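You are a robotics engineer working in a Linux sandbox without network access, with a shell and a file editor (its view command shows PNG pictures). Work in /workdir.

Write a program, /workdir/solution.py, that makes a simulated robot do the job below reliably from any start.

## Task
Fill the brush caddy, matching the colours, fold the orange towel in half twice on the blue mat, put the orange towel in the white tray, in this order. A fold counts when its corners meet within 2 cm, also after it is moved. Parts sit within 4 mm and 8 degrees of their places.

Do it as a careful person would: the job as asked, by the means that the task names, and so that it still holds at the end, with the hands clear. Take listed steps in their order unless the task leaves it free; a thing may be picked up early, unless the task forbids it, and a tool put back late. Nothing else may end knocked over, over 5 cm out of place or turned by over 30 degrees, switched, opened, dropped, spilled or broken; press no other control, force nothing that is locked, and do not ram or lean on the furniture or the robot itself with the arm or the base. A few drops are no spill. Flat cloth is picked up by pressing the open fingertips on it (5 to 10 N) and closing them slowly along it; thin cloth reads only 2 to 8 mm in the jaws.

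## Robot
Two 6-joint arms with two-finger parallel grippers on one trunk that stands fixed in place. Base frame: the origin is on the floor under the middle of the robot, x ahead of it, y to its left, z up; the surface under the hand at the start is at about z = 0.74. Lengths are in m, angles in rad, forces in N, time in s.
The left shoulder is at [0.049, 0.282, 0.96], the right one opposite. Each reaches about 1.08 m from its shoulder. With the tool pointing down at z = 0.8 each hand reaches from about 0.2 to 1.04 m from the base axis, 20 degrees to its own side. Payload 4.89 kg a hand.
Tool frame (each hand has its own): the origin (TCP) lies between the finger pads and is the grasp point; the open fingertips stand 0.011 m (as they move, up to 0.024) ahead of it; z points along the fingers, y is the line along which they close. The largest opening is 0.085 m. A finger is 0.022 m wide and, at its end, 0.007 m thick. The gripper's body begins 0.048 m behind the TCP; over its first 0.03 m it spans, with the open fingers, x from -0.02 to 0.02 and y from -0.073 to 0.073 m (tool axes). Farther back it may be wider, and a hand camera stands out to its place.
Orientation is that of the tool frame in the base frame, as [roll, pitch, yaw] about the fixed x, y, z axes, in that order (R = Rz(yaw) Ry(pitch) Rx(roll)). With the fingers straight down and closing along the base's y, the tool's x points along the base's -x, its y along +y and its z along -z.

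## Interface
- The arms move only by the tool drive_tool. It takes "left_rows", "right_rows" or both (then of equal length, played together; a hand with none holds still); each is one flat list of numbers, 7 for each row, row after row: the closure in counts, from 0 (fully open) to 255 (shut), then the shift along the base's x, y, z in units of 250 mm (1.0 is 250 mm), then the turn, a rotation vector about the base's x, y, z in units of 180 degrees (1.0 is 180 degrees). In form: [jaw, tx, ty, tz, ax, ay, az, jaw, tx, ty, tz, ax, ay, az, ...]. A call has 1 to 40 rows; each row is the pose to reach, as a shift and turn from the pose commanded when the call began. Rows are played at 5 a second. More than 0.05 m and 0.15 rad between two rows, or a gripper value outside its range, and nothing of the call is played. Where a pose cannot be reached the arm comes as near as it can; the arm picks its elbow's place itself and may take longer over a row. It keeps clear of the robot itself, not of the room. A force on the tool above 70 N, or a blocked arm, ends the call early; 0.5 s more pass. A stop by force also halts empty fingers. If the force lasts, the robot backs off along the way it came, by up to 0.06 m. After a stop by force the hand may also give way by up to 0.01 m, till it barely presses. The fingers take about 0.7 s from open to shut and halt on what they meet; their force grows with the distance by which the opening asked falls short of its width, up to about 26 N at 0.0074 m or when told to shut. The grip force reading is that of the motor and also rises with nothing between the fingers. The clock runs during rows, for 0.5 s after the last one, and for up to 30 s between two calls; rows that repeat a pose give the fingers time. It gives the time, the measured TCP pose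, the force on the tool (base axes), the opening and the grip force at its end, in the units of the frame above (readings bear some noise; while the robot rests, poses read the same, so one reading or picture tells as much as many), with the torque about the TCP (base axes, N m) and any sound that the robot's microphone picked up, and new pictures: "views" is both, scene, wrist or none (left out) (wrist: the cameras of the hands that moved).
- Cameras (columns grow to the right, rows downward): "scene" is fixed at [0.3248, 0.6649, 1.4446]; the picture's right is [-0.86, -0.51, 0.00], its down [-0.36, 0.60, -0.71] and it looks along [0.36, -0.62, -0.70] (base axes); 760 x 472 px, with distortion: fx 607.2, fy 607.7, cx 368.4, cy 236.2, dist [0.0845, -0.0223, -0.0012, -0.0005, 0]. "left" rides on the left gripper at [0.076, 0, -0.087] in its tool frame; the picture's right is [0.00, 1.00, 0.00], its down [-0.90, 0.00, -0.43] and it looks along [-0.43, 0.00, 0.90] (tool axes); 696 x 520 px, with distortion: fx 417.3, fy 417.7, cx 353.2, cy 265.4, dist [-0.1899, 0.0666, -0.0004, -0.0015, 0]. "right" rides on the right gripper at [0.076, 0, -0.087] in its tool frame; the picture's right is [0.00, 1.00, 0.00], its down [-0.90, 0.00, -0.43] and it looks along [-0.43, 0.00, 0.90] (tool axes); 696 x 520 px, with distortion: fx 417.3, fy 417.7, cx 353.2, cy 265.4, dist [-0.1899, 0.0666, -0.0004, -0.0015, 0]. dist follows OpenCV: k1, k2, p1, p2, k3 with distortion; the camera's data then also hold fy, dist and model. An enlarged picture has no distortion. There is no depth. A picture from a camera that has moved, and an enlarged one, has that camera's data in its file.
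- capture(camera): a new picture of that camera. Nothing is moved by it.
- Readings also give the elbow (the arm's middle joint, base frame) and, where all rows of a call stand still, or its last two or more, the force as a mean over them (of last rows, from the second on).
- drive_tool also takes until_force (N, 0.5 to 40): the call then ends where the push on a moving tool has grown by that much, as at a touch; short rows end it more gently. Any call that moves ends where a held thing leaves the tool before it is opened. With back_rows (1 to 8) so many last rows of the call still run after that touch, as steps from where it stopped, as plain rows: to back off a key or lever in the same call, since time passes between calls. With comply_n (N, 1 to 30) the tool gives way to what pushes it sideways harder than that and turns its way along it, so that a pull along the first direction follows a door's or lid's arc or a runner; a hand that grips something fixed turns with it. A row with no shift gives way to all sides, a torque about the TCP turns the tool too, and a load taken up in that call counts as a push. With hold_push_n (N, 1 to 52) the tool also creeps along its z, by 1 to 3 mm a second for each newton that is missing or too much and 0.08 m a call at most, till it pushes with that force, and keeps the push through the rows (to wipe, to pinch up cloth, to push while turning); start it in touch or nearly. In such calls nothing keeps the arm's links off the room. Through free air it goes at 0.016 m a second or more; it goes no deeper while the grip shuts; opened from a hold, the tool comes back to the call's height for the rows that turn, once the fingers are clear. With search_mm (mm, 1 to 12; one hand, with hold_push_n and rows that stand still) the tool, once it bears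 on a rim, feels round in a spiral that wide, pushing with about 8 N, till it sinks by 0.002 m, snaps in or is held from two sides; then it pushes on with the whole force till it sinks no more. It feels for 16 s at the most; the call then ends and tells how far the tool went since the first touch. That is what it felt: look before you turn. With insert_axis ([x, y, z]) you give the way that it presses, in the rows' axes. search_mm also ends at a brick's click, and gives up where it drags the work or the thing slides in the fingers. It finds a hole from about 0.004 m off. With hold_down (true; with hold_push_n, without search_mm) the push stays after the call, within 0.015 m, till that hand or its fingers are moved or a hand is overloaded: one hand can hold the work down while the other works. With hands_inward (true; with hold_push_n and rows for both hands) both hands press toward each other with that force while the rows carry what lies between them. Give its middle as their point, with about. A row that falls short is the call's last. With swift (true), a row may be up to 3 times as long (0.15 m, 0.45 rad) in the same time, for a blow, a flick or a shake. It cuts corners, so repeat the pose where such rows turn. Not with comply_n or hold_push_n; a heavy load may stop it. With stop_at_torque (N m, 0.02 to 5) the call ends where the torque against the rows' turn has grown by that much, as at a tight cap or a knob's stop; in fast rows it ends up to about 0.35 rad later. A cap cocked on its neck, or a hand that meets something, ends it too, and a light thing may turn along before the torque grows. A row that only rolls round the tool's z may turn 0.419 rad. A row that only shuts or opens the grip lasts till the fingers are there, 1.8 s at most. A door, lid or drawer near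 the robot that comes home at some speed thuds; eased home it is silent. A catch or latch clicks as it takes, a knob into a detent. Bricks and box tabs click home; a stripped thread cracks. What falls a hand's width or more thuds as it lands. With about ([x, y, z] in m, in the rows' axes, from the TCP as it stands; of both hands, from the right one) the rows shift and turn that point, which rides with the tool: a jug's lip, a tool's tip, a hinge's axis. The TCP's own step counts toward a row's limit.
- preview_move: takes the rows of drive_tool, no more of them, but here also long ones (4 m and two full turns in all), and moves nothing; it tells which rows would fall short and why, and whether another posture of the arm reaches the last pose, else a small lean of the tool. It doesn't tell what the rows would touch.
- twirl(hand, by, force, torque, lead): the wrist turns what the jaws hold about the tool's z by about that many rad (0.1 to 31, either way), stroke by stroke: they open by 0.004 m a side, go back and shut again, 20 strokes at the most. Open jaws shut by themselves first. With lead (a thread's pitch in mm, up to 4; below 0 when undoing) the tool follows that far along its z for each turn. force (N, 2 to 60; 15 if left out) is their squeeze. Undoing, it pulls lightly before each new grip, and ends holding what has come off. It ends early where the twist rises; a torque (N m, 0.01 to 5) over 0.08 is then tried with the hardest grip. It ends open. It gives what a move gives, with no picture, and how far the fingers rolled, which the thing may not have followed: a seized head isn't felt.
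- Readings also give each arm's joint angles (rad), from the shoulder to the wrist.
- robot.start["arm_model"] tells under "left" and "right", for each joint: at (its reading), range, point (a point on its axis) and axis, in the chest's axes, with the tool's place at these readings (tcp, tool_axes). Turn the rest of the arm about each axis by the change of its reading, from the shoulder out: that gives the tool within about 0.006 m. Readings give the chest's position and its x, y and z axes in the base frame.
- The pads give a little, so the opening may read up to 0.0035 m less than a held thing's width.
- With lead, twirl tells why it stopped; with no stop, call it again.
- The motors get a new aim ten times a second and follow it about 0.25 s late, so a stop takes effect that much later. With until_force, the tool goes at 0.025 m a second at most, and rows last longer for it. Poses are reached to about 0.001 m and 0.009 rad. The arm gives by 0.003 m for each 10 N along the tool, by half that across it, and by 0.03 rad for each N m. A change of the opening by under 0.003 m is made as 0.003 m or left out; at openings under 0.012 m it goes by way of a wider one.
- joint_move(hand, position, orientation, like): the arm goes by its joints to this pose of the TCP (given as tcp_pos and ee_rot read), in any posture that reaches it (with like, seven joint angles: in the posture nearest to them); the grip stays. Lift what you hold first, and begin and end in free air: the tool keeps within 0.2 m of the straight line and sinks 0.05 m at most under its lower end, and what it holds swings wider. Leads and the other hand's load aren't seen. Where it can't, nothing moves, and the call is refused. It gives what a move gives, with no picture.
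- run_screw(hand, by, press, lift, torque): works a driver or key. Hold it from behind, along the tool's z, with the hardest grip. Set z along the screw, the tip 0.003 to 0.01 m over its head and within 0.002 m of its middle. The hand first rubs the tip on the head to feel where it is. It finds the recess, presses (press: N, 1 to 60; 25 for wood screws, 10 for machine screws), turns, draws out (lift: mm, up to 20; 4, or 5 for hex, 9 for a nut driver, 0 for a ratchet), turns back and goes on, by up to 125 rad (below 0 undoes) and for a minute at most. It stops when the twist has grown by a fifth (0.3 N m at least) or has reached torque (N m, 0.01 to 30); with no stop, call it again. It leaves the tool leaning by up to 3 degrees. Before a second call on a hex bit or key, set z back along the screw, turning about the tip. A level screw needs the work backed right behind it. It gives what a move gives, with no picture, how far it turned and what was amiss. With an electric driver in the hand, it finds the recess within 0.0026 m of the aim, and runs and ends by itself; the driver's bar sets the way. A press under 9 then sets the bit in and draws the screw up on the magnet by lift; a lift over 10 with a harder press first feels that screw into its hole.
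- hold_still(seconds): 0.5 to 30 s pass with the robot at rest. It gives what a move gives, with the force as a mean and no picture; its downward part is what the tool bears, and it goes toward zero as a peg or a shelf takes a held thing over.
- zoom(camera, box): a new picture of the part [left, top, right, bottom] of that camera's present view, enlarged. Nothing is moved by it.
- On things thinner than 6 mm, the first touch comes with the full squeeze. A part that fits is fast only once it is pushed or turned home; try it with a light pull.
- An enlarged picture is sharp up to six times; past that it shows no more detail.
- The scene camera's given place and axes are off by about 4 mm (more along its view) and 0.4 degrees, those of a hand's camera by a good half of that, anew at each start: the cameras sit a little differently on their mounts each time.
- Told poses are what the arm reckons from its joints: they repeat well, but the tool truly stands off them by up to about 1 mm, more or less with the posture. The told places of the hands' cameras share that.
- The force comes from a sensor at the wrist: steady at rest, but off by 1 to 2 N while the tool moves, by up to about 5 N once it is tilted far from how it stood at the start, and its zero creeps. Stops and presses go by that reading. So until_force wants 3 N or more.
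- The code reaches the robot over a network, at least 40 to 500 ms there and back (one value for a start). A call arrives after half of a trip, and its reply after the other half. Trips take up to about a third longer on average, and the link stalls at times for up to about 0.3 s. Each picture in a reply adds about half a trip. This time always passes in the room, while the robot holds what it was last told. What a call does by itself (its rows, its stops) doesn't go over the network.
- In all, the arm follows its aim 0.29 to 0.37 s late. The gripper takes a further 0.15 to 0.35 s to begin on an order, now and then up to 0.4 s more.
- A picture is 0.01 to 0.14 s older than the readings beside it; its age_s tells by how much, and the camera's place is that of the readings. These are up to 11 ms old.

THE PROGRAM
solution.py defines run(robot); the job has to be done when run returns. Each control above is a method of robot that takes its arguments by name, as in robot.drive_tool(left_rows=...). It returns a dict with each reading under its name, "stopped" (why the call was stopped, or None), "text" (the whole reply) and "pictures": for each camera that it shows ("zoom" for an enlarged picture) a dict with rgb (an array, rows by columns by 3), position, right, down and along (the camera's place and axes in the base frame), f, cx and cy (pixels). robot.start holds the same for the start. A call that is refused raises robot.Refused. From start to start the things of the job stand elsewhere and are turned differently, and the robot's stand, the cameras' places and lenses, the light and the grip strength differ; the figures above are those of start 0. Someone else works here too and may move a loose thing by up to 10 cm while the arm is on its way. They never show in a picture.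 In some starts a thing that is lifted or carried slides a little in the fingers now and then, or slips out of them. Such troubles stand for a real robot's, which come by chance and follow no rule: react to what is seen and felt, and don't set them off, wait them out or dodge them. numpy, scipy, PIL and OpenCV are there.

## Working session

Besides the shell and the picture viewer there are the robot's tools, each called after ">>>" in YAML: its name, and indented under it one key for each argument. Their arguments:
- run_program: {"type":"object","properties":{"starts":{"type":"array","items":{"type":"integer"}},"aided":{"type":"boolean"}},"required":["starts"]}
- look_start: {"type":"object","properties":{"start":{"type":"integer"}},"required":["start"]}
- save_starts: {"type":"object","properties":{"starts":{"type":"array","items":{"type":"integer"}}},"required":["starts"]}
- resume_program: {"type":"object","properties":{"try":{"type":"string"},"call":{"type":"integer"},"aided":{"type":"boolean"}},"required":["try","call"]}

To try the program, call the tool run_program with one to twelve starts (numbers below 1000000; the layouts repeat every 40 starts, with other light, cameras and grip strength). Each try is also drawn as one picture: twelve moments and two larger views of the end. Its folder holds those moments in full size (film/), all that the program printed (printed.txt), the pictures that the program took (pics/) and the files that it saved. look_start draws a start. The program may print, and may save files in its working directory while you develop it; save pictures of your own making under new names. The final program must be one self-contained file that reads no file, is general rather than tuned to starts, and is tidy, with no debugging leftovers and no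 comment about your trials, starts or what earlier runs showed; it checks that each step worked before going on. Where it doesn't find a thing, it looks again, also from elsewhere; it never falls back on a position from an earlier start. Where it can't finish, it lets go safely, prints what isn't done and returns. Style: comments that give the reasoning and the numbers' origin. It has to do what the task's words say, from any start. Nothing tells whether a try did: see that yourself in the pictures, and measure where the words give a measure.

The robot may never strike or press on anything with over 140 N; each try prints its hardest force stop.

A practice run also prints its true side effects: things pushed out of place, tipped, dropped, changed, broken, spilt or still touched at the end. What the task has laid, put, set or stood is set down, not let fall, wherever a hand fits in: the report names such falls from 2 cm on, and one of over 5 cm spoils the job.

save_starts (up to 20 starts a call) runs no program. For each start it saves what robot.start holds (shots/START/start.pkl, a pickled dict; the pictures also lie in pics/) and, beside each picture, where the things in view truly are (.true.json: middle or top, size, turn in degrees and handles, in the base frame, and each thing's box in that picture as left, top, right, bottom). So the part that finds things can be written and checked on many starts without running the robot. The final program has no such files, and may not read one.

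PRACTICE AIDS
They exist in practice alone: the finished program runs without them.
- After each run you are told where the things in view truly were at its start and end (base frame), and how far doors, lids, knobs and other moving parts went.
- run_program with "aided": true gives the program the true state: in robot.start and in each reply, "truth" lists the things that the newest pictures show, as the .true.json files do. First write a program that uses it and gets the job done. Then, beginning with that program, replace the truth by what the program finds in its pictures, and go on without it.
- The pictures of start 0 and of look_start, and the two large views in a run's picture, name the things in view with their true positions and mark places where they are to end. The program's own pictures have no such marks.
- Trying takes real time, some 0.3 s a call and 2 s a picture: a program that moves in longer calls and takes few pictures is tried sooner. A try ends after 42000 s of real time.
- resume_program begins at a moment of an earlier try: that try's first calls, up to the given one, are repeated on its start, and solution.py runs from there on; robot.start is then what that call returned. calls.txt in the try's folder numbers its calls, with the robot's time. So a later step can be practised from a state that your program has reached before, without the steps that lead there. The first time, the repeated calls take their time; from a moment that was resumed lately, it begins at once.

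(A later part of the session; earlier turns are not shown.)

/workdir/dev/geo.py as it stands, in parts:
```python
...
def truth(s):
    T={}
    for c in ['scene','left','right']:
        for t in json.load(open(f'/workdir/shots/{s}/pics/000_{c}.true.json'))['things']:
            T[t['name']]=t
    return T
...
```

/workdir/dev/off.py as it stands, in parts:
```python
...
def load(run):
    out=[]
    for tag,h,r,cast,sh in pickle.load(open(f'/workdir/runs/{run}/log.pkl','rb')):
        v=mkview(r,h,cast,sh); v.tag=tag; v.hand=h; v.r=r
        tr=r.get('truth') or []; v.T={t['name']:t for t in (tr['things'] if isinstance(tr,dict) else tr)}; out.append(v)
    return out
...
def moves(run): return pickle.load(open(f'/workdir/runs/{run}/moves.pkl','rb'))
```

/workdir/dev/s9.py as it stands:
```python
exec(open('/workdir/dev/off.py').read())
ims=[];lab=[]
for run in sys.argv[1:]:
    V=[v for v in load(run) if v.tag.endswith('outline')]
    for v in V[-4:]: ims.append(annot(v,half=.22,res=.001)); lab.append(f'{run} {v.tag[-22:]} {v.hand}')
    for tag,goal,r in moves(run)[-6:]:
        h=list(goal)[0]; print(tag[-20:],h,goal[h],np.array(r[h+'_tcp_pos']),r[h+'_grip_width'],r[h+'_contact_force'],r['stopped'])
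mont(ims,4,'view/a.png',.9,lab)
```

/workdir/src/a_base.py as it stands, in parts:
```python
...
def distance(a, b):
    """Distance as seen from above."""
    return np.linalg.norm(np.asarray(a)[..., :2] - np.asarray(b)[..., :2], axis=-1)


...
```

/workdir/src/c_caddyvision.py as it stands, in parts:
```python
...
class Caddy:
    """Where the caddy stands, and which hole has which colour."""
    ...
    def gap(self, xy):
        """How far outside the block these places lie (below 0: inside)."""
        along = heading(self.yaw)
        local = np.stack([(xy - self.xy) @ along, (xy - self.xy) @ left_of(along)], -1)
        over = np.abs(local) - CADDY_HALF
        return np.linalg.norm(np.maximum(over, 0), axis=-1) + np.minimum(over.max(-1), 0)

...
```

```bash
cd /workdir && cat src/c_caddyvision.py; cat dev/lib0.py
```

```text
# ---------------------------------------------------------------- seeing the caddy and its parts

# The caddy, measured in pictures from above: a wooden block with two rows of three holes.
# Each hole has a coloured ring 6 mm wide. Listed: place along and across, and radius.
CADDY_HALF = np.array([0.085, 0.0575])
CADDY_TOP = TABLE + 0.036
HOLES = np.array([(-0.056, -0.028, 0.0132), (0.0, -0.028, 0.0132), (0.056, -0.028, 0.0132),
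                  (-0.056, 0.028, 0.0183), (0.0, 0.028, 0.0132), (0.056, 0.028, 0.0183)])
RING = 0.006
FILLED_TOP = TABLE + 0.108      # the cap of a bottle that stands in it


class Caddy:
    """Where the caddy stands, and which hole has which colour."""

    def __init__(self, xy, yaw, colours=None):
        self.xy, self.yaw, self.colours = np.array(xy), float(yaw), colours

    def place(self, local):
        along = heading(self.yaw)
        local = np.asarray(local)
        return self.xy + local[..., :1] * along + local[..., 1:2] * left_of(along)

    def hole(self, colour):
        return self.place(HOLES[self.colours.index(colour), :2])

    def gap(self, xy):
        """How far outside the block these places lie (below 0: inside)."""
        along = heading(self.yaw)
        local = np.stack([(xy - self.xy) @ along, (xy - self.xy) @ left_of(along)], -1)
        over = np.abs(local) - CADDY_HALF
        return np.linalg.norm(np.maximum(over, 0), axis=-1) + np.minimum(over.max(-1), 0)

    def hull(self, top=FILLED_TOP):
        corners = self.place(CADDY_HALF * np.array([(1, 1), (1, -1), (-1, 1), (-1, -1)]))
        return at_height(corners[:, None], [TABLE, top]).reshape(-1, 3)

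    def circles(self, widen):
        """Points and outward normals of a circle round each hole, `widen` off its edge."""
        out = heading(np.linspace(0, 2 * np.pi, 36, endpoint=False))
        xy = self.place(HOLES[:, :2])[:, None] + (HOLES[:, 2, None, None] + widen) * out
        return at_height(xy, CADDY_TOP), at_height(np.broadcast_to(out, xy.shape), 0)

    def outline(self):
        """Points and normals of all edges of the top."""
        points, normals = np.concatenate([self.circles(0), self.circles(RING)], 1).reshape(2, -1, 3)
        sides = heading(np.arange(4) * np.pi / 2)[:, None]
        border = (sides + np.linspace(-0.95, 0.95, 30)[:, None] * left_of(sides)) * CADDY_HALF
        out = np.repeat(self.place(sides) - self.xy, 30, 1)
        return (np.concatenate([points, at_height(self.place(border), CADDY_TOP).reshape(-1, 3)]),
                np.concatenate([normals, at_height(out, 0).reshape(-1, 3)]))


def caddy_template(yaw, step):
    """What the top should show, turned by `yaw`: weights for wood and for coloured rings."""
    xy = Grid(np.zeros(2), 0.11, step).xy
    local = np.stack([xy @ heading(yaw), xy @ left_of(heading(yaw))], -1)
    off_hole = np.min([distance(local, hole) - hole[2] for hole in HOLES], 0)
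    off_block = (np.abs(local) - CADDY_HALF).max(-1)
    rings = (off_hole > 0) & (off_hole < RING)
    face = (off_hole > RING) & (off_block < 0)
    round_it = (off_block > 0) & (off_block < 0.008)
    return face - 1.0 * rings - 0.5 * round_it, rings - 0.5 * face


def fit_caddy(view, caddy):
    """Set the edges of rings and block on the picture's edges. Gives the caddy and how well
    the part of it that shows fits, from 0 to 1; a true fit gives 0.5 to 0.6."""
    def score(place):
        return view.edge(*Caddy(place[:2], place[2]).outline()).sum()

    place, total = climb(score, [*caddy.xy, caddy.yaw], [0.001, 0.001, 0.015], 4)
    caddy = Caddy(place[:2], place[2], caddy.colours)
    fit = total / max(view.sample(view.free, caddy.outline()[0]).sum(), 60)
    if caddy.colours:
        # The holes repeat, so a caddy moved by just one hole would fit but for its colours.
        rings = [(view.sample(view.colour(colour) * view.free, ring), view.sample(view.free, ring))
                 for colour, ring in zip(caddy.colours, caddy.circles(RING / 2)[0])
                 if colour != "black"]
        right, shown = np.sum(rings, (0, 2))
        fit *= ramp((right + 3) / (shown + 3), 0.3, 0.6)
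    return caddy, fit


def find_caddy(view, near, reach):
    """The caddy within `reach` of `near` and how well it fits, from 0 to 1."""
    grid = Grid(near, reach + 0.11, 0.002)
    top = at_height(grid.xy, CADDY_TOP)
    paints = np.max([view.colour(part.colour) for part in PARTS if part.colour != "black"], 0)
    wood = view.sample(view.colour("wood") * ramp(view.sat, 0.68, 0.56) * view.free, top)
    paint = view.sample(paints * view.free, top)
    trials = []
    for yaw in np.radians(np.arange(0, 360, 4)):
        for_wood, for_paint = caddy_template(yaw, grid.step)
        xy, score = grid.best(grid.match(wood, for_wood) + grid.match(paint, for_paint))
        trials.append((score, *xy, yaw))
    score, x, y, yaw = max(trials)
    # The block looks nearly the same turned half round; only the rings' sizes tell.
    both = [fit_caddy(view, Caddy((x, y), yaw + turn)) for turn in (0, np.pi)]
    return max(both, key=lambda found: found[1])[0], score


def read_ring_colours(view, caddy):
    """The colour of each hole, or None if some ring doesn't show its colour."""
    rings = caddy.circles(RING / 2)[0]
    match = np.zeros((len(HOLES), len(PARTS)))
    for k, part in enumerate(PARTS):
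        # The black ring shines grey under a lamp, so it is told by having no colour.
        has = ramp(view.sat, 0.4, 0.25) if part.colour == "black" else view.colour(part.colour)
        fits = np.abs(HOLES[:, 2] - part.radius) < 0.003
        match[:, k] = view.sample(has * view.free, rings).mean(1) * fits
    holes, parts = optimize.linear_sum_assignment(-match)
    return [PARTS[k].colour for k in parts] if match[holes, parts].min() > 0.25 else None


class Part:
    """A brush or bottle: a coloured cylinder, with bristles or a cap from `body` up to `height`."""

    def __init__(self, colour, kind):
        self.colour, self.name = colour, f"{colour} {kind}"
        # Measured in side views. A bottle's lowest 10 mm are clear, so its colour begins higher.
        # It is gripped high on the body, so that the fingers stay over its neighbours in the caddy.
        sizes = {"brush": (0.012, 0.0, 0.07, 0.088, 0.055),
                 "bottle": (0.0173, 0.01, 0.072, 0.1, 0.06)}
        self.radius, self.clear, self.body, self.height, self.grip = sizes[kind]

    def hull(self, foot, axis=UP):
        """Points round both ends."""
        across = unit(np.cross(axis, [0.6, 0.7, 0.4]))
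        turn = heading(np.linspace(0, 2 * np.pi, 12, endpoint=False))
        rim = (self.radius + 0.001) * turn @ [across, np.cross(axis, across)]
        return np.concatenate([foot + rim, foot + self.height * axis + rim])


PARTS = [Part(colour, "brush") for colour in ("red", "green", "yellow", "black")]
PARTS += [Part(colour, "bottle") for colour in ("teal", "purple")]
TOP_RADIUS = 0.0112     # of the bristles and of the cap alike


def sight_lines(view, foot, axis):
    """Directions square to a cylinder's axis: away from the camera and sideways; and the slant."""
    ray = unit(foot + 0.035 * axis - view.origin)
    across = ray - axis * np.sum(ray * axis, -1, keepdims=True)
    return unit(across), np.cross(axis, unit(across)), np.linalg.norm(across, axis=-1)


def part_score(view, has, part, foot, axis=UP, lowest=0.0):
    """How well the part's colour fits the picture with its foot at these places, and how much
    of it shows there. What is nearer its foot than `lowest` is hidden."""
    away, side, slant = sight_lines(view, foot, axis)
    r = part.radius
    along = np.linspace(max(part.clear, lowest) + 0.006, part.body - 0.006, 4)

    def ribs(offsets, along=along):
        return np.stack([foot + offset + t * axis for offset in offsets for t in along], -2)

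    body = ribs([r * (np.sin(a) * side - np.cos(a) * away) for a in (-0.8, 0, 0.8)])
    free = view.sample(view.free, body)
    score = (view.sample(has, body) * free).sum(-1) / np.maximum(free.sum(-1), 1)
    not_there = [(0.8, ribs([(r + 0.005) * side, -(r + 0.005) * side]))]
    if not lowest:
        not_there.append((0.3, ribs([-(r + 0.002) * away], [-0.004, -0.01])))
    if part.colour != "black":      # bristles may be black
        not_there.append((0.3, ribs([0 * away], [part.height])))
    for weight, points in not_there:
        score -= weight * view.sample(has, points).mean(-1)
    # Seen along its axis, a part shows next to nothing of its side.
    return score, free.mean(-1) * ramp(slant, 0.03, 0.25)


def joint_score(views, maps, part, foot, axis=UP, lowest=0.0):
    """The part's score over several pictures, each counting as far as it shows the part."""
    scores, shown = np.swapaxes([part_score(view, has, part, foot, axis, lowest)
                                 for view, has in zip(views, maps)], 0, 1)
    return (scores * shown).sum(0) / (shown.sum(0) + 0.2)


def colour_maps(views, part):
    return [view.colour(part.colour) * view.free for view in views]


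def find_part(views, part, grid, caddy, axes=(UP,)):
    """The most likely foot of the part on the table, its axis (one of `axes`), and the score."""
    maps, trials = colour_maps(views, part), []
    for axis in axes:
        height = TABLE + part.radius * (1 - axis[2])
        feet = at_height(grid.xy - part.body / 2 * axis[:2], height)    # the grid is of middles
        score = joint_score(views, maps, part, feet, axis)
        xy, score = grid.best(score * (caddy.gap(grid.xy) > part.radius - 0.004))
        trials.append((at_height(xy - part.body / 2 * axis[:2], height), axis, score))
    return max(trials, key=lambda trial: trial[2])


LEVEL_AXES = at_height(heading(np.arange(16) * np.pi / 8), 0)


def outline_score(view, has, part, foot, axis=UP):
    """How well the part's two side lines lie on edges of the picture, with its colour inside."""
    out = sight_lines(view, foot, axis)[1] * np.array([1, -1])[:, None, None]
    along = np.linspace(part.clear + 0.004, part.body - 0.008, 14)[:, None]
    points = foot + along * axis + part.radius * out
    return (view.edge(points, out) * (0.3 + view.sample(has, points - 0.003 * out))).mean()


def fit_standing(views, part, foot):
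    """The exact foot of a standing part; each picture fixes it across its line of sight."""
    maps = [view.colour(part.colour) for view in views]

    def score(xy):
        return np.mean([outline_score(view, has, part, at_height(xy, TABLE))
                        for view, has in zip(views, maps)])

    trials = Grid(foot, 0.005, 0.001).xy.reshape(-1, 2)
    return at_height(climb(score, max(trials, key=score), [0.0005, 0.0005], 2)[0], TABLE)


def fit_lying(views, part, foot, axis):
    """The exact foot and axis of a lying part. Its top is the end that shows bristles or a cap."""
    maps = colour_maps(views, part)
    middle = foot + part.body / 2 * axis

    def laid(place):
        axis = at_height(heading(place[2]), 0)
        return at_height(place[:2], foot[2]) - part.body / 2 * axis, axis

    def score(place):
        lines = [outline_score(view, has, part, *laid(place)) for view, has in zip(views, maps)]
        return joint_score(views, maps, part, *laid(place)) + np.mean(lines)

    def busy_top(foot, axis):
        across = np.cross(UP, axis)
        points = (foot + np.linspace(part.body + 0.005, part.height - 0.003, 8)[:, None, None] * axis
                  + np.linspace(-TOP_RADIUS - 0.001, TOP_RADIUS + 0.001, 40)[:, None] * across)
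        return np.mean([view.edge(points, across).mean() for view in views])

    both = [laid(climb(score, [*middle[:2], bearing(axis) + turn], [0.004, 0.004, 0.1])[0])
            for turn in (0, np.pi)]
    return max(both, key=lambda found: busy_top(*found))


MAT_HALF = 0.21     # the mat is square and lies square to the robot


def find_mat(views, near, reach):
    """The mat's middle: where blue and the towel's orange fill its square. And the score."""
    grid = Grid(near, reach + MAT_HALF + 0.04, 0.005)
    table = at_height(grid.xy, TABLE)
    seen = sum(view.sample((2 * np.maximum(view.colour("blue"), view.colour("orange")) - 1)
                           * view.free, table) for view in views)
    inside = np.abs(Grid(np.zeros(2), MAT_HALF + 0.04, grid.step).xy).max(-1) <= MAT_HALF
    return grid.best(grid.match(np.clip(seen, -1, 1), 2.0 * inside - 1))


import time, pickle
import numpy as np, cv2
from scipy.spatial.transform import Rotation as Rot
np.set_printoptions(precision=4, suppress=True, linewidth=200)
SIDES=('left','right')
DOWN=np.diag([-1.,1.,-1.])
def Rz(a): return Rot.from_rotvec([0,0,a]).as_matrix()
def down(yaw=0., lean=(0,0)):
    # lean: horizontal vector toward which the fingers point, its length the angle
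    return Rot.from_rotvec([lean[1],-lean[0],0]).as_matrix()@Rz(yaw)@DOWN
def counts(w): return float(np.clip(255*(1-w/0.085),0,255))
class Rig:
    def __init__(s,robot):
        s.robot=robot; s.last=robot.start; s.jaw={}
        for h in SIDES:
            w=s.width(h); s.jaw[h]=255. if w<0.012 else counts(w)
        s.t0=time.time()
    def pos(s,h): return np.array(s.last[h+'_tcp_pos'])
    def rot(s,h): return Rot.from_euler('xyz',s.last[h+'_ee_rot']).as_matrix()
    def width(s,h): return s.last[h+'_grip_width']
    def force(s,h): return np.array(s.last[h+'_contact_force'])
    def say(s,tag,hs=SIDES):
        print('%-14s t=%.1f real=%.0f'%(tag,s.last['time_s'],time.time()-s.t0),s.last['stopped'] or '')
        for h in hs: print('     ',h,s.pos(h),'F',s.force(h),'w',s.width(h),'g',s.last[h+'_grasp_force'])
    def drive(s,**k):
        s.last=s.robot.drive_tool(**k); return s.last
    def go(s,paths,speed=0.2,turn=0.7,hold=0,minrows=1,**k):
        """paths: hand -> list of (pos, R, jaw); all the same length"""
        rows={h:[] for h in paths}
        cur={h:(s.pos(h),s.rot(h),s.jaw[h]) for h in paths}
        for i in range(len(next(iter(paths.values())))):
            n=minrows; seg={}
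            for h in paths:
                p,R,j=paths[h][i]; p0,R0,j0=cur[h]
                p=p0 if p is None else np.array(p,float); R=R0 if R is None else R; j=j0 if j is None else j
                rv=Rot.from_matrix(R@R0.T).as_rotvec()
                n=max(n,int(np.ceil(np.linalg.norm(p-p0)/(speed/5)-1e-6)),int(np.ceil(np.linalg.norm(rv)/(turn/5)-1e-6)))
                seg[h]=(p0,p,R0,rv,j0,j); cur[h]=(p,R,j)
            for h in paths:
                p0,p,R0,rv,j0,j=seg[h]
                for t in np.arange(1,n+1)/n:
                    rows[h].append((p0+t*(p-p0),Rot.from_rotvec(t*rv).as_matrix()@R0,j0+t*(j-j0)))
        for h in paths: rows[h]+= [rows[h][-1]]*hold
        base={h:(s.pos(h),s.rot(h)) for h in paths}
        N=len(next(iter(rows.values())))
        for a in range(0,N,40):
            args={}
            for h in paths:
                f=[]
                for p,R,j in rows[h][a:a+40]:
                    f+=[int(round(j)),*((p-base[h][0])/.25),*(Rot.from_matrix(R@base[h][1].T).as_rotvec()/np.pi)]
                args[h+'_rows']=[float(x) for x in f]
                base[h]=(p,R); s.jaw[h]=j
            kk=dict(k)
            if a+40<N: kk.pop('views',None)
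            s.drive(**args,**kk)
            if s.last['stopped']: break
        return s.last
    def to(s,h,p=None,R=None,j=None,**k): return s.go({h:[(p,R,j)]},**k)
    def snap(s,c):
        r=s.robot.capture(camera=c); s.cap=r; return r['pictures'][c]
    def thing(s,name,r=None):
        for t in (r or s.cap)['truth'] if not isinstance((r or s.cap)['truth'],dict) else (r or s.cap)['truth']['things']:
            if t['name']==name: return t
def tip(w): return float(np.interp(w,[0,.012,.025,.045,.065,.085],[.0245,.0247,.024,.0221,.018,.0113]))
def unit(v): v=np.array(v,float); return v/np.linalg.norm(v)
def yaw_for(h,d):
    a=np.arctan2(d[1],d[0])+(np.pi/2 if h=='left' else -np.pi/2)
    return (a+np.pi)%(2*np.pi)-np.pi
def tw(g,tag,cam='scene'):
    g.snap(cam); t=g.thing('orange towel')
    print(tag,'own',t and t['own_corners'],t and t['top_z'],t and t['lies_open'])
    return t and np.array(t['own_corners'])
def pinch(g,spec,w=.04,inner=.032,zc=.004,push=7,slide=.004,n=8,views=None):
    """spec: hand -> (corner xy, inward dir, R)"""
    over={};low={};shut={}
    for h,(c,d,R) in spec.items():
        d=unit(d); q=np.array(c[:2])+d*(inner-w/2)
        z=.74+zc+tip(w)
        over[h]=[([*q,z+.06],R,counts(w)),([*q,z+.015],R,counts(w))]
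        low[h]=[([*q,z+.0005],R,counts(w))]
        shut[h]=(q+d*slide)
    g.go(over); g.go(low,speed=.03); g.say('low',list(spec))
    kw={'views':views} if views else {}
    g.go({h:[(None,None,None)] for h in spec},minrows=3,hold_push_n=push); g.say('press',list(spec))
    g.go({h:[([*shut[h],g.pos(h)[2]],None,255)] for h in spec},minrows=n,hold=3,hold_push_n=push,**kw); g.say('pinch',list(spec))
def pinch(g,spec,w=.05,inner=.045,zc=.004,push=7,slide=0.,n=4,views=None,tilt=0.05):
    """spec: hand -> (corner xy, inward dir, yaw)"""
    over={};low={};shut={}
    for h,(c,d,yaw) in spec.items():
        d=unit(d); q=np.array(c[:2])+d*(inner-w/2-tilt*tip(w))
        R=down(yaw,d*tilt)
        z=.74+zc+tip(w)-tilt*w/2
        over[h]=[([*q,z+.06],R,counts(w)),([*q,z+.012],R,counts(w))]
        low[h]=[([*q,z+.001],R,counts(w))]
        shut[h]=(q+d*slide)
    g.go(over); g.go(low,speed=.02); g.say('low',list(spec))
    kw={'views':views} if views else {}
    g.go({h:[(None,None,None)] for h in spec},minrows=3,hold_push_n=push); g.say('press',list(spec))
    g.go({h:[(None if not slide else [*shut[h],g.pos(h)[2]],None,255)] for h in spec},minrows=n,hold=1,hold_push_n=push,**kw); g.say('pinch',list(spec))
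def tt(g,tag):
    t=g.thing('orange towel',g.last); print(tag,'own',t and t['own_corners'],t and t['top_z'],t and t['lies_open'])
    return np.array(t['own_corners'])
def release(g,spec,zc=.009,w=.05,stroke=.045):
    """spec: hand -> inward dir"""
    P={}
    for h,d in spec.items():
        d=np.array([*unit(d),0]); p=g.pos(h); 
        a=p-d*w/2; a[2]=.74+zc+tip(w); b=a-d*stroke
        P[h]=[(a,None,counts(w)),(b,None,None),(b+[0,0,.04],None,None)]
    g.go(P,speed=.06)
def spread_of(oc):
    D=np.linalg.norm(oc[:,None,:2]-oc[None,:,:2],axis=2)
    print('   rel mm',np.round((oc[:,:2]-oc[:,:2].mean(0))*1000).tolist(),'max %.1f'%(D.max()*1000))
def fold1(g,bias=.008):
    oc=tt(g,'flat'); mat=np.array(g.thing('blue mat',g.scene)['top'])
    D={'left':[1,-1],'right':[1,1]}
    C={'left':oc[1],'right':oc[2]}
    pinch(g,{h:(C[h],D[h],yaw_for(h,D[h])) for h in SIDES},n=6,slide=.01)
    g.go({h:[(g.pos(h)+[0,0,.02],None,None)] for h in SIDES}); g.say('up')
    y=mat[1]-.04; x=mat[0]; s=.13; xn=x-.17
    def both(W,**k): g.go({'left':[([a,y+s,z],down(np.pi/4),None) for a,z in W],'right':[([a,y-s,z],down(-np.pi/4),None) for a,z in W]},**k)
    both([(xn+.05,.95),(xn-.01,1.07)],speed=.15,hold=2); g.say('hung'); tt(g,'hung')
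    both([(xn,1.045),(xn+.17,.905),(xn+.09,.86)],speed=.12,views='wrist'); oc=tt(g,'back')
    m=(oc[0]+oc[3])[:2]/2; u=unit((oc[0]-oc[3])[:2]); n=np.array([u[1],-u[0]])
    g.go({h:[([*(m+u*(sg*s-bias)+n*.027),.74+.016+.0245],None,None)] for h,sg in (('left',1),('right',-1))},speed=.1); g.say('on'); tt(g,'on')
    release(g,D,zc=.015); oc=tt(g,'fold1'); print('  1-0',(oc[1]-oc[0])*1000,'2-3',(oc[2]-oc[3])*1000)
def fold2(g):
    h='right'; oc=tt(g,'strip')
    c=(oc[0]+oc[1])[:2]/2; e=(oc[2]+oc[3])[:2]/2; d=unit(e-c); n=np.array([-d[1],d[0]]); c=c+n*.06
    yaw=yaw_for('left',d)
    g.go({'right':[(g.pos('right')+[0,0,.1],None,None),([*c,.9],down(yaw),counts(.05))],'left':[(g.pos('left')+[0,.1,.2],None,None),([.55,.33,1.0],down(-.8),0)]})
    pinch(g,{h:(c,d,yaw)},n=6,slide=.012,zc=.007,tilt=.1,push=9); tt(g,'pinched')
    g.to(h,g.pos(h)+[*(d*.01),.04]); g.say('up',[h])
    def at(s,z,t): 
        R=down(yaw,-d*t); return (np.array([*(c+d*s),.74+z])-R[:,2]*.0245,R,None)
    g.go({h:[at(.08,.10,0),at(.15,.125,.2)]},speed=.12,views='wrist'); oc=tt(g,'top')
    L=((oc[2]+oc[3])[:2]/2-c)@d
    g.go({h:[at(.22,.09,.5),at(L-.045,.035,.7)]},speed=.12); tt(g,'down')
    g.to(h,None,None,counts(.03),hold=1)
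    g.go({h:[(at(L+.02,.04,.7)[0],None,None),(at(L+.02,.1,.7)[0],None,None)]},speed=.08)
    g.to(h,[c[0],e[1]+.08,.93],down(0),0,views='wrist'); spread_of(tt(g,'fold2'))
def transfer(g,mode,w=.06,margin=.017,side=.05,rel=.012):
    h='right'; oc=tt(g,'packet'); spread_of(oc); tray=np.array(g.thing('white tray',g.scene)['centre'])
    k=oc[:,:2].mean(0); ce=np.array(g.thing('orange towel',g.last)['centre'][:2])
    ex,ey=np.array([1.,0]),np.array([0,1.])
    d,n=(ex,ey) if mode=='near' else (ey,ex)
    c=k+d*(margin+w/2)+n*side
    yaw=np.pi/2 if mode=='near' else 0
    g.go({h:[([*c,.83],down(yaw),counts(w)),([*c,.74+.02+tip(w)],None,None)]})
    g.to(h,[*c,.74+.008+tip(w)],speed=.02,until_force=6); g.say('touch',[h])
    g.to(h,minrows=2,hold_push_n=10)
    g.to(h,None,None,255,minrows=4,hold=1,hold_push_n=10,views='wrist'); g.say('pinch',[h]); spread_of(tt(g,'pinch'))
    f=g.pos(h)+g.rot(h)[:,2]*.0245
    Q=Rz(-np.pi/2)[:2,:2]; d2=Q@d
    def at(p,y,l):
        R=down(y,l); return (np.array(p)-R[:,2]*.0245,R,None)
    wall=np.array([0,-.15])*(mode!='near')
    g.go({h:[at(f+[*(d*.005),.04],yaw,d*.1),at(f+[*(d*.04),.15],yaw,d*.3)]},speed=.1,views='wrist'); g.say('up',[h]); tt(g,'up')
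    q=np.array([*(tray[:2]+[0,.01]+Q@(k+d*(margin+w*.8)+n*side-ce)),f[2]+.004]); y2=yaw-np.pi/2
    g.go({h:[at(q+[*(d2*.06),.14],y2,d2*.5+wall)]},speed=.12,hold=1); tt(g,'over')
    g.go({h:[at(q+[*(d2*.06),.09],y2,d2*.6+wall),at(q+[*(d2*.03),.05],y2,d2*.6+wall),at(q+[0,0,rel],y2,d2*.4+wall)]},speed=.08,views='wrist'); tt(g,'down'); g.say('down',[h])
    g.to(h,g.pos(h)+[*(-d2*.02),.012],None,counts(.06),minrows=4,hold=2,views='wrist'); tt(g,'open'); g.say('open',[h])
    g.go({h:[(g.pos(h)+[0,0,.06],None,None),([tray[0]-.03,tray[1]+.05,.93],down(0,[0,-.2]),0)]},views='wrist'); spread_of(tt(g,'end'))
def fold1(g,bias=.008):
    oc=tt(g,'flat'); mat=np.array(g.thing('blue mat',g.scene)['top'])
    u=unit((oc[1]-oc[2])[:2]); n=np.array([u[1],-u[0]])
    D={'left':n-u,'right':n+u}
    C={'left':oc[1],'right':oc[2]}
    pinch(g,{h:(C[h],D[h],yaw_for(h,D[h])) for h in SIDES},n=6,slide=.012)
    g.go({h:[(g.pos(h)+[0,0,.02],None,None)] for h in SIDES}); g.say('up')
    y=mat[1]-.04; x=mat[0]; s=.13; xn=x-.17
    def both(W,**k): g.go({'left':[([a,y+s,z],down(np.radians(t)),None) for a,z,t in W],'right':[([a,y-s,z],down(-np.radians(t)),None) for a,z,t in W]},**k)
    both([(xn+.05,.95,70),(xn-.04,1.07,100)],speed=.15,hold=2); g.say('hung'); tt(g,'hung')
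    both([(xn+.06,1.035,100),(xn+.13,.99,100),(xn+.18,.91,45),(xn+.10,.86,45)],speed=.12,views='wrist'); oc=tt(g,'back')
    m=(oc[0]+oc[3])[:2]/2; u=unit((oc[0]-oc[3])[:2]); n=np.array([u[1],-u[0]]); a=np.arctan2(n[1],n[0])
    g.go({h:[([*(m+u*(sg*s-bias)+n*.027),.74+.016+.0245],down(a+sg*np.pi/4),None)] for h,sg in (('left',1),('right',-1))},speed=.1); g.say('on'); tt(g,'on')
    release(g,{'left':n-u,'right':n+u},zc=.015); oc=tt(g,'fold1'); print('  1-0',(oc[1]-oc[0])*1000,'2-3',(oc[2]-oc[3])*1000)
def transfer2(g,w=.06,margin=.022,side=.065,tilt=0.,slide=.02,push=10,lean=.45,endlean=.15,rel=.004):
    h='right'; oc=tt(g,'packet'); spread_of(oc); tray=np.array(g.thing('white tray',g.scene)['centre'])
    T=g.thing('orange towel',g.last); ce=np.array(T['centre']); d=np.array([0,-1.]); print(T['corners'])
    edge=np.array([oc[:,0].mean()+side,max(c[1] for c in T['corners'])+.003])
    c=edge+d*(margin+w/2-tilt*tip(w))
    g.go({h:[([*c,.83],down(0,d*tilt),counts(w)),([*c,.74+.02+tip(w)],None,None)]})
    g.to(h,[*c,.74+.006+tip(w)],speed=.02,until_force=6); g.say('touch',[h])
    g.to(h,minrows=2,hold_push_n=push,views='wrist')
    g.to(h,g.pos(h)+[*(d*slide),0],None,255,minrows=8,hold=3,hold_push_n=push,views='wrist'); g.say('pinch',[h]); spread_of(tt(g,'pinch'))
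    f=g.pos(h)+g.rot(h)[:,2]*.0245
    free=f[1]-oc[:,1].mean(); print('free',free)
    def at(p,t):
        R=down(0,d*t); return (np.array(p)-R[:,2]*.0245,R,None)
    H=free+.055
    g.go({h:[at(f+[0,-.005,.04],.15),at(f+[0,-.04,H],lean)]},speed=.1,views='wrist'); g.say('up',[h]); tt(g,'up')
    q=np.array([*(tray[:2]+f[:2]-ce[:2]+[0,.005]),f[2]+.004])
    g.go({h:[at(q+[0,-free-.005,H],lean)]},speed=.12); tt(g,'over')
    g.go({h:[at(q+[0,-free-.005,free+.01],lean),at(q+[0,-free*.45,free*.65],lean)]},speed=.08,views='wrist'); tt(g,'half')
    g.go({h:[at(q+[0,-.012,.025],(lean+endlean)/2),at(q+[0,0,rel],endlean)]},speed=.08,views='wrist'); spread_of(tt(g,'down')); g.say('down',[h])
    g.to(h,g.pos(h)+[0,.02,.012],None,counts(.06),minrows=4,hold=2,views='wrist'); g.say('open',[h])
    g.go({h:[(g.pos(h)+[0,0,.06],None,None),([q[0]-.04,q[1]+.02,.93],down(0,d*.2),0)]},views='wrist'); spread_of(tt(g,'end'))
def transfer3(g,w=.06,margin=.008,side=.045,tilt=0.,slide=.02,push=10,lean=.35,endlean=.5,rel=.008,views=True):
    h='right'; oc=tt(g,'packet'); spread_of(oc); tray=np.array(g.thing('white tray',g.scene)['centre'])
    T=g.thing('orange towel',g.last); ce=np.array(T['centre']); d=np.array([0,1.]); print(T['corners'])
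    V={'views':'wrist'} if views else {}
    edge=np.array([oc[:,0].mean()+side,oc[:,1].max()])
    c=edge+d*(margin+w/2-tilt*tip(w))
    g.go({h:[([*c,.83],down(0,d*tilt),counts(w)),([*c,.74+.02+tip(w)],None,None)]})
    g.to(h,[*c,.74+.006+tip(w)],speed=.02,until_force=6); g.say('touch',[h])
    g.to(h,minrows=2,hold_push_n=push)
    g.to(h,g.pos(h)+[*(d*slide),0],None,255,minrows=8,hold=3,hold_push_n=push,views='wrist'); g.say('pinch',[h]); spread_of(tt(g,'pinch'))
    f=g.pos(h)+g.rot(h)[:,2]*.0245
    free=max(c[1] for c in T['corners'])-f[1]; print('free',free)
    def at(p,t):
        R=down(0,d*t); return (np.array(p)-R[:,2]*.0245,R,None)
    H=free+.06
    g.go({h:[at(f+[0,.005,.04],0),at(f+[0,.04,H],0)]},speed=.1,**V); g.say('up',[h])
    q=np.array([*(tray[:2]+f[:2]-ce[:2]+[0,.005]),f[2]+.004])
    g.go({h:[at(q+[0,free+.005,H],0)]},speed=.12)
    g.go({h:[at(q+[0,free+.005,free+.01],0),at(q+[0,free*.45,free*.65],-.15)]},speed=.08,**V)
    g.go({h:[at(q+[0,.012,.025],-lean),at(q+[0,0,rel],-endlean)]},speed=.08,views='wrist'); spread_of(tt(g,'down')); g.say('down',[h])
    g.to(h,g.pos(h)+[0,-.012,.02],None,counts(.06),minrows=4,hold=2,**V); g.say('open',[h])
    g.go({h:[(g.pos(h)+[0,0.02,.06],None,None),([tray[0]-.04,tray[1]+.04,.93],down(0,-d*.2),0)]},views='wrist'); spread_of(tt(g,'end'))
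def transfer2(g,w=.06,margin=.022,side=.065,tilt=0.,slide=.02,push=10,lean=.45,endlean=.15,rel=.004,drag=.04,ahead=.012):
    h='right'; oc=tt(g,'packet'); spread_of(oc); tray=np.array(g.thing('white tray',g.scene)['centre'])
    T=g.thing('orange towel',g.last); ce=np.array(T['centre']); d=np.array([0,-1.])
    edge=np.array([oc[:,0].mean()+side,max(c[1] for c in T['corners'])+.003])
    c=edge+d*(margin+w/2-tilt*tip(w))
    g.go({h:[([*c,.83],down(0,d*tilt),counts(w)),([*c,.74+.02+tip(w)],None,None)]})
    g.to(h,[*c,.74+.006+tip(w)],speed=.02,until_force=6)
    g.to(h,minrows=2,hold_push_n=push)
    g.to(h,g.pos(h)+[*(d*slide),0],None,255,minrows=8,hold=3,hold_push_n=push,views='wrist'); g.say('pinch',[h]); spread_of(tt(g,'pinch'))
    f=g.pos(h)+g.rot(h)[:,2]*.0245
    free=f[1]-oc[:,1].mean(); print('free',free)
    def at(p,t):
        R=down(0,d*t); return (np.array(p)-R[:,2]*.0245,R,None)
    H=free+.055
    g.go({h:[at(f+[0,-.005,.04],.15),at(f+[0,-.04,H],lean)]},speed=.1)
    q=np.array([*(tray[:2]+f[:2]-ce[:2]+[0,ahead]),f[2]+.004]); p=q-[0,drag,0]
    g.go({h:[at(p+[0,-free+.01,H],lean)]},speed=.12)
    g.go({h:[at(p+[0,-free+.01,free+.01],lean),at(p+[0,-free*.35,free*.65],lean)]},speed=.08,views='wrist'); spread_of(tt(g,'half'))
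    g.go({h:[at(p+[0,0,.025],lean)]},speed=.08,views='wrist'); spread_of(tt(g,'low'))
    g.go({h:[at(q+[0,-.01,.012],(lean+endlean)/2),at(q+[0,0,rel],endlean)]},speed=.06,views='wrist'); spread_of(tt(g,'down')); g.say('down',[h])
    g.to(h,g.pos(h)+[0,.02,.012],None,counts(.06),minrows=4,hold=2)
    g.go({h:[(g.pos(h)+[0,0,.06],None,None),([q[0]-.04,q[1]+.02,.93],down(0,d*.2),0)]},views='wrist'); spread_of(tt(g,'end'))
```

```bash
cd /workdir && python - <<'E'
import glob,pickle,re,collections
C=collections.Counter()
for f in glob.glob('runs/*/moves.pkl'):
    for tag,g,r in pickle.load(open(f,'rb')):
        C[re.sub(r'[\d.]+','#',str(r['stopped']))]+=1
print(C)
E
cat runs/0*/calls.txt | grep -i -o "stop.*" | sed 's/[0-9.]\+/#/g' | sort | uniq -c | sort -rn | head; cat dev/tail4.py; ls runs | tail -12; head -c 1500 runs/023*/printed.txt
```

```text
Counter({'None': 171, "stopped in row # (left hand): the force on the tool changed by as much as was asked; the commanded pose now lies on the row's line, as far along as the tool got": 1})
def preview(rig,paths):
    a={}
    for h,ps in paths.items():
        b=rig.pose(h); a[h+'_rows']=[n for p in ps for n in Rig.row(b,p,0.05)]
    return rig.robot.preview_move(**a)
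def run(robot):
    rig=Rig(robot)
    rig.move({'left':[(Pose([.5,.35,1.05]),None)],'right':[(Pose([.55,-.4,1.05]),None)]})
    r=preview(rig,{'right':[Pose([.55,-.4,.8]),Pose([.2,-.4,.8])]}); print({k:v for k,v in r.items()})
    print(preview(rig,{'right':[Pose([.55,-.4,.8])]})['text'])
    import re
    for h,ys in (('right',(-.65,-.58,-.5,-.42,-.35,-.25,-.15,-.05)),('left',(.1,0,-.1,-.2,-.3))):
      for yaw in ((0,-45,-90,-110) if h=='right' else (0,45,90,110)):
        out=[]
        for y in ys:
          for z in (.765,1.07):
            xs=np.arange(.42,.14,-.01); ps=[Pose([.5,y,z+.1],np.radians(yaw))]+[Pose([x,y,z],np.radians(yaw)) for x in xs]
            t=preview(rig,{h:ps})['text']; m=re.search(r'row (\d+)',t)
            out.append('%.2f'%xs[max(int(m.group(1))-2,0)]+('b' if 'body' in t else 'o' if 'other' in t else '?') if m else '-')
        print(h,yaw,*['%.2f:%s/%s'%(y,a,b) for y,a,b in zip(ys,out[::2],out[1::2])])
      rig.go('right',Pose([.45,-.7,1.05]))
020_start2
020_start5
020_start7
020_start9
021_start11
021_start16
021_start3
022_start11
022_start16
022_start18
022_start5
023_start18
{'stopped': None, 'text': "right hand would fall short: row 2 (row 2: the arm would meet the robot's body; short by 0.123 m and 0.0 rad; no clear posture reaches the last pose from here; it does with the tool turned by [0.0, 0.524, 0.0] rad about the base axes)", 'right hand would fall short': "row 2 (row 2: the arm would meet the robot's body; short by 0.123 m and 0.0 rad; no clear posture reaches the last pose from here; it does with the tool turned by [0.0, 0.524, 0.0] rad about the base axes)", 'pictures': {}}
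every row is in reach
right 0 -0.65:0.20b/- -0.58:0.28b/- -0.50:0.31b/0.23b -0.42:0.33b/0.26b -0.35:0.32b/0.19b -0.25:0.27b/- -0.15:0.17b/- -0.05:0.17b/-
right -45 -0.65:0.20b/- -0.58:0.28b/- -0.50:0.31b/0.23b -0.42:0.33b/0.26b -0.35:0.32b/0.19b -0.25:0.27b/- -0.15:0.21b/- -0.05:0.21b/-
right -90 -0.65:0.20b/- -0.58:0.27b/- -0.50:0.31b/0.23b -0.42:0.33b/0.26b -0.35:0.32b/0.19b -0.25:0.27b/- -0.15:0.23b/- -0.05:0.23b/-
right -110 -0.65:0.20b/- -0.58:0.27b/- -0.50:0.31b/0.23b -0.42:0.33b/0.26b -0.35:0.32b/0.19b -0.25:0.27b/- -0.15:0.23b/- -0.05:0.23b/-
left 0 0.10:0.17b/- 0.00:0.17b/- -0.10:0.17b/- -0.20:0.17b/0.24o -0.30:0.28o/0.42?
left 45 0.10:0.21b/- 0.00:0.21b/- -0.10:0.21b/- -0.20:0.21b/0.24o -0.30:0.28o/0.42?
left 90 0.10:0.23b/- 0.00:0.23b/- -0.10:0.23b/- -0.20:0.23b/0.23o -0.30:0.28o/0.42?
left 110 0.10:0.23b/- 0.00:0.23b/- -0.10:0.23b/- -0.20:0.23b/0.23o -0.30:0.28o/0.42?
```

```bash
cd /workdir && cat > dev/s16.py <<'E'
exec(open('/workdir/dev/off.py').read())
rows=[]
for s in range(40):
    T=truth(s,'scene') if False else None
E
cat dev/geo.py dev/mont.py; cat dev/s15.py
```

```text
import numpy as np, cv2, json, pickle
def cam(p):
    R=np.array([p['right'],p['down'],p['along']],float)
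    K=np.array([[p['f'],0,p['cx']],[0,p.get('fy',p['f']),p['cy']],[0,0,1]],float)
    d=np.array(p.get('dist',[0]*5),float)
    return np.array(p['position'],float),R,K,d
def project(p,P):
    o,R,K,d=cam(p)
    Q=(np.asarray(P,float)-o)@R.T
    x=Q[...,0]/Q[...,2]; y=Q[...,1]/Q[...,2]
    r2=x*x+y*y
    k=1+d[0]*r2+d[1]*r2*r2+d[4]*r2**3
    xd=x*k+2*d[2]*x*y+d[3]*(r2+2*x*x); yd=y*k+d[2]*(r2+2*y*y)+2*d[3]*x*y
    return np.stack([K[0,0]*xd+K[0,2],K[1,1]*yd+K[1,2]],-1)
def topview(p,c,half,res,z):
    # rows: x ascending (down), cols: y ascending (right) - like the wrist camera
    n=int(2*half/res)
    a=(np.arange(n)+.5)*res-half
    X,Y=np.meshgrid(c[0]+a,c[1]+a,indexing='ij')
    uv=project(p,np.stack([X,Y,np.full_like(X,z)],-1)).astype(np.float32)
    return cv2.remap(p['rgb'],uv[...,0],uv[...,1],cv2.INTER_CUBIC)
def truth(s):
    T={}
    for c in ['scene','left','right']:
        for t in json.load(open(f'/workdir/shots/{s}/pics/000_{c}.true.json'))['things']:
            T[t['name']]=t
    return T
def start(s): return pickle.load(open(f'/workdir/shots/{s}/start.pkl','rb'))
import sys, cv2, numpy as np
def mont(paths, cols, out, scale=1.0, labels=None):
    ims=[]
    for i,p in enumerate(paths):
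        im=cv2.imread(p) if isinstance(p,str) else p.copy()
        im=cv2.resize(im,None,fx=scale,fy=scale,interpolation=cv2.INTER_AREA)
        lab=labels[i] if labels else (p[-28:] if isinstance(p,str) else str(i))
        cv2.putText(im,lab,(4,14),0,0.45,(0,255,255),1)
        ims.append(im)
    h=max(i.shape[0] for i in ims); w=max(i.shape[1] for i in ims)
    rows=(len(ims)+cols-1)//cols
    M=np.zeros((rows*h,cols*w,3),np.uint8)
    for k,im in enumerate(ims):
        M[(k//cols)*h:(k//cols)*h+im.shape[0],(k%cols)*w:(k%cols)*w+im.shape[1]]=im
    cv2.imwrite(out,M)
if __name__=='__main__':
    mont(sys.argv[4:],int(sys.argv[2]),sys.argv[1],float(sys.argv[3]))
exec(open('/workdir/dev/off.py').read())
from collections import Counter
M=Counter(); near=[]
for s in range(40):
    T=truth(s); M[tuple(T['blue mat']['top'][:2])]+=1
    near.append((round(float(min(distance(t['centre'],[.06,.42]) for k,t in T.items() if 'brush' in k or 'bottle' in k)),3),s))
print(sorted(M.items())); print(sorted(near)[:6]); print(truth(0)['white tray'])
ims=[];lab=[]
for s in (0,11,18,21):
    D=pickle.load(open(f'runs/016_start{s}/data.pkl','rb')); T=truth(s); c=np.array(T['blue mat']['top'][:2])+[-.04,-.35]
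    v=calview(D['A'],'right',white_balance(D['start']['pictures']['right']['rgb']))
    im,G=top(v,c,.17,.0008,z=.77,g=1); ims.append(im); lab.append(f'{s} {v.origin[:2]-c}')
    P=at_height(G.xy,.77); e=np.maximum(v.edge(P,np.array([1.,0,0])),v.edge(P,np.array([0,1.,0]))); e=cv2.cvtColor((np.clip(e*2.5,0,1)*255).astype('u1'),8)
    cv2.rectangle(e,gpx(G,c-.1175),gpx(G,c+.1175),(0,0,255),1); ims.append(e); lab.append('')
mont(ims,4,'view/a.png',1,lab)
```

```bash
cd /workdir && cat > dev/s16.py <<'E'
exec(open('/workdir/dev/off.py').read())
np.set_printoptions(precision=2,suppress=True)
for s in range(40):
    T=truth(s); m=np.array(T['blue mat']['top'][:2]); oc=np.array(T['orange towel']['own_corners'])
    c=T['brush caddy']
    print(s,m,'c0',oc[0,:2]-m,'c1',oc[1,:2]-m,'c2',oc[2,:2]-m,'L1 %.2f R2 %.2f'%(distance(oc[1],[.06,.42]),distance(oc[2],[.06,-.42])),'gap %.2f'%Caddy(c['centre'][:2],np.radians(c['yaw'])).gap(oc[:,:2]).min())
E
python dev/s16.py; python dev/s9.py 022_start11 022_start18 022_start5 >/dev/null
```

```text
0 [ 0.69 -0.08] c0 [-0.01  0.07] c1 [-0.04 -0.04] c2 [ 0.04 -0.18] L1 0.80 R2 0.69 gap 0.11
1 [ 0.55 -0.13] c0 [-0.08  0.07] c1 [-0.09 -0.05] c2 [-0.01 -0.17] L1 0.72 R2 0.49 gap 0.20
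2 [ 0.65 -0.13] c0 [-0.05  0.05] c1 [-0.05 -0.07] c2 [ 0.05 -0.17] L1 0.82 R2 0.65 gap 0.22
3 [ 0.69 -0.08] c0 [-0.1   0.01] c1 [-0.07 -0.1 ] c2 [ 0.06 -0.18] L1 0.83 R2 0.71 gap 0.21
4 [ 0.74 -0.08] c0 [-0.01  0.03] c1 [ 0.01 -0.09] c2 [ 0.14 -0.17] L1 0.91 R2 0.84 gap 0.19
5 [ 0.49 -0.08] c0 [-0.09  0.09] c1 [-0.05 -0.03] c2 [ 0.07 -0.09] L1 0.65 R2 0.57 gap 0.23
6 [ 0.74 -0.13] c0 [-0.1   0.03] c1 [-0.08 -0.09] c2 [ 0.02 -0.17] L1 0.88 R2 0.71 gap 0.26
7 [ 0.69 -0.08] c0 [0.01 0.07] c1 [-0.01 -0.05] c2 [ 0.08 -0.18] L1 0.83 R2 0.73 gap 0.28
8 [ 0.65 -0.13] c0 [-0.05  0.01] c1 [-0.05 -0.1 ] c2 [ 0.03 -0.2 ] L1 0.85 R2 0.63 gap 0.24
9 [ 0.69 -0.08] c0 [-0.02  0.05] c1 [-0.02 -0.06] c2 [ 0.08 -0.18] L1 0.83 R2 0.73 gap 0.19
10 [ 0.69 -0.08] c0 [-0.1   0.04] c1 [-0.09 -0.07] c2 [ 0.01 -0.16] L1 0.79 R2 0.67 gap 0.19
11 [ 0.59 -0.38] c0 [-0.01  0.09] c1 [-0.   -0.03] c2 [ 0.09 -0.11] L1 0.98 R2 0.63 gap 0.15
12 [ 0.69 -0.08] c0 [0.07 0.09] c1 [ 0.02 -0.01] c2 [ 0.05 -0.14] L1 0.83 R2 0.71 gap 0.16
13 [ 0.59 -0.18] c0 [0.01 0.11] c1 [-0.   -0.01] c2 [ 0.08 -0.11] L1 0.81 R2 0.63 gap 0.11
14 [ 0.59 -0.08] c0 [-0.02  0.03] c1 [-0.01 -0.09] c2 [ 0.08 -0.19] L1 0.79 R2 0.63 gap 0.12
15 [ 0.65 -0.13] c0 [0.02 0.1 ] c1 [ 0.01 -0.02] c2 [ 0.1  -0.14] L1 0.83 R2 0.70 gap 0.27
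16 [ 0.74 -0.08] c0 [0.05 0.07] c1 [ 0.02 -0.04] c2 [ 0.08 -0.18] L1 0.89 R2 0.78 gap 0.06
17 [ 0.69 -0.08] c0 [-0.06  0.02] c1 [-0.05 -0.1 ] c2 [ 0.03 -0.19] L1 0.83 R2 0.68 gap 0.19
18 [ 0.45 -0.33] c0 [-0.01  0.07] c1 [-0.   -0.05] c2 [ 0.1  -0.16] L1 0.89 R2 0.49 gap 0.29
19 [ 0.8  -0.08] c0 [-0.    0.13] c1 [-0.05  0.03] c2 [-0.01 -0.11] L1 0.84 R2 0.76 gap 0.16
20 [ 0.74 -0.13] c0 [-0.03  0.07] c1 [-0.07 -0.04] c2 [-0.05 -0.15] L1 0.85 R2 0.65 gap 0.22
21 [ 0.8  -0.08] c0 [-0.03  0.01] c1 [-0.03 -0.11] c2 [ 0.05 -0.2 ] L1 0.93 R2 0.80 gap 0.12
22 [ 0.69 -0.08] c0 [-0.08  0.09] c1 [-0.12 -0.03] c2 [-0.06 -0.16] L1 0.74 R2 0.61 gap 0.14
23 [ 0.69 -0.08] c0 [-0.07  0.13] c1 [-0.04  0.01] c2 [ 0.1  -0.06] L1 0.77 R2 0.78 gap 0.12
24 [ 0.49 -0.08] c0 [-0.03  0.02] c1 [-0.03 -0.1 ] c2 [ 0.06 -0.21] L1 0.72 R2 0.51 gap 0.18
25 [ 0.59 -0.08] c0 [-0.1   0.09] c1 [-0.1  -0.03] c2 [-0.02 -0.14] L1 0.68 R2 0.56 gap 0.10
26 [ 0.74 -0.08] c0 [0.08 0.07] c1 [ 0.03 -0.03] c2 [ 0.06 -0.16] L1 0.89 R2 0.77 gap 0.26
27 [ 0.65 -0.08] c0 [-0.02  0.02] c1 [-0.  -0.1] c2 [ 0.08 -0.18] L1 0.83 R2 0.69 gap 0.19
28 [ 0.59 -0.08] c0 [-0.03  0.  ] c1 [-0.01 -0.12] c2 [ 0.11 -0.2 ] L1 0.81 R2 0.66 gap 0.17
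29 [ 0.65 -0.13] c0 [0.06 0.09] c1 [ 0.04 -0.02] c2 [ 0.12 -0.15] L1 0.85 R2 0.72 gap 0.14
30 [ 0.65 -0.08] c0 [0.06 0.06] c1 [ 0.03 -0.06] c2 [ 0.09 -0.19] L1 0.83 R2 0.69 gap 0.18
31 [ 0.74 -0.18] c0 [-0.04  0.01] c1 [-0.04 -0.11] c2 [ 0.06 -0.23] L1 0.96 R2 0.74 gap 0.23
32 [ 0.69 -0.13] c0 [0.05 0.07] c1 [ 0.04 -0.04] c2 [ 0.15 -0.16] L1 0.90 R2 0.80 gap 0.17
33 [ 0.59 -0.08] c0 [0.   0.05] c1 [-0.05 -0.05] c2 [-0.01 -0.19] L1 0.74 R2 0.54 gap 0.11
34 [ 0.65 -0.08] c0 [-0.03  0.07] c1 [-0.06 -0.04] c2 [ 0.01 -0.15] L1 0.76 R2 0.62 gap 0.19
35 [ 0.65 -0.13] c0 [-0.    0.05] c1 [ 0.   -0.07] c2 [ 0.09 -0.16] L1 0.85 R2 0.68 gap 0.27
36 [ 0.69 -0.08] c0 [0.   0.12] c1 [0. 0.] c2 [ 0.1 -0.1] L1 0.81 R2 0.78 gap 0.11
37 [ 0.69 -0.08] c0 [0.02 0.04] c1 [ 0.03 -0.08] c2 [ 0.12 -0.18] L1 0.88 R2 0.77 gap 0.18
38 [ 0.8  -0.13] c0 [-0.02  0.05] c1 [-0.03 -0.07] c2 [ 0.06 -0.19] L1 0.94 R2 0.80 gap 0.16
39 [ 0.69 -0.08] c0 [-0.07  0.03] c1 [-0.02 -0.08] c2 [ 0.1  -0.14] L1 0.84 R2 0.76 gap 0.29
```

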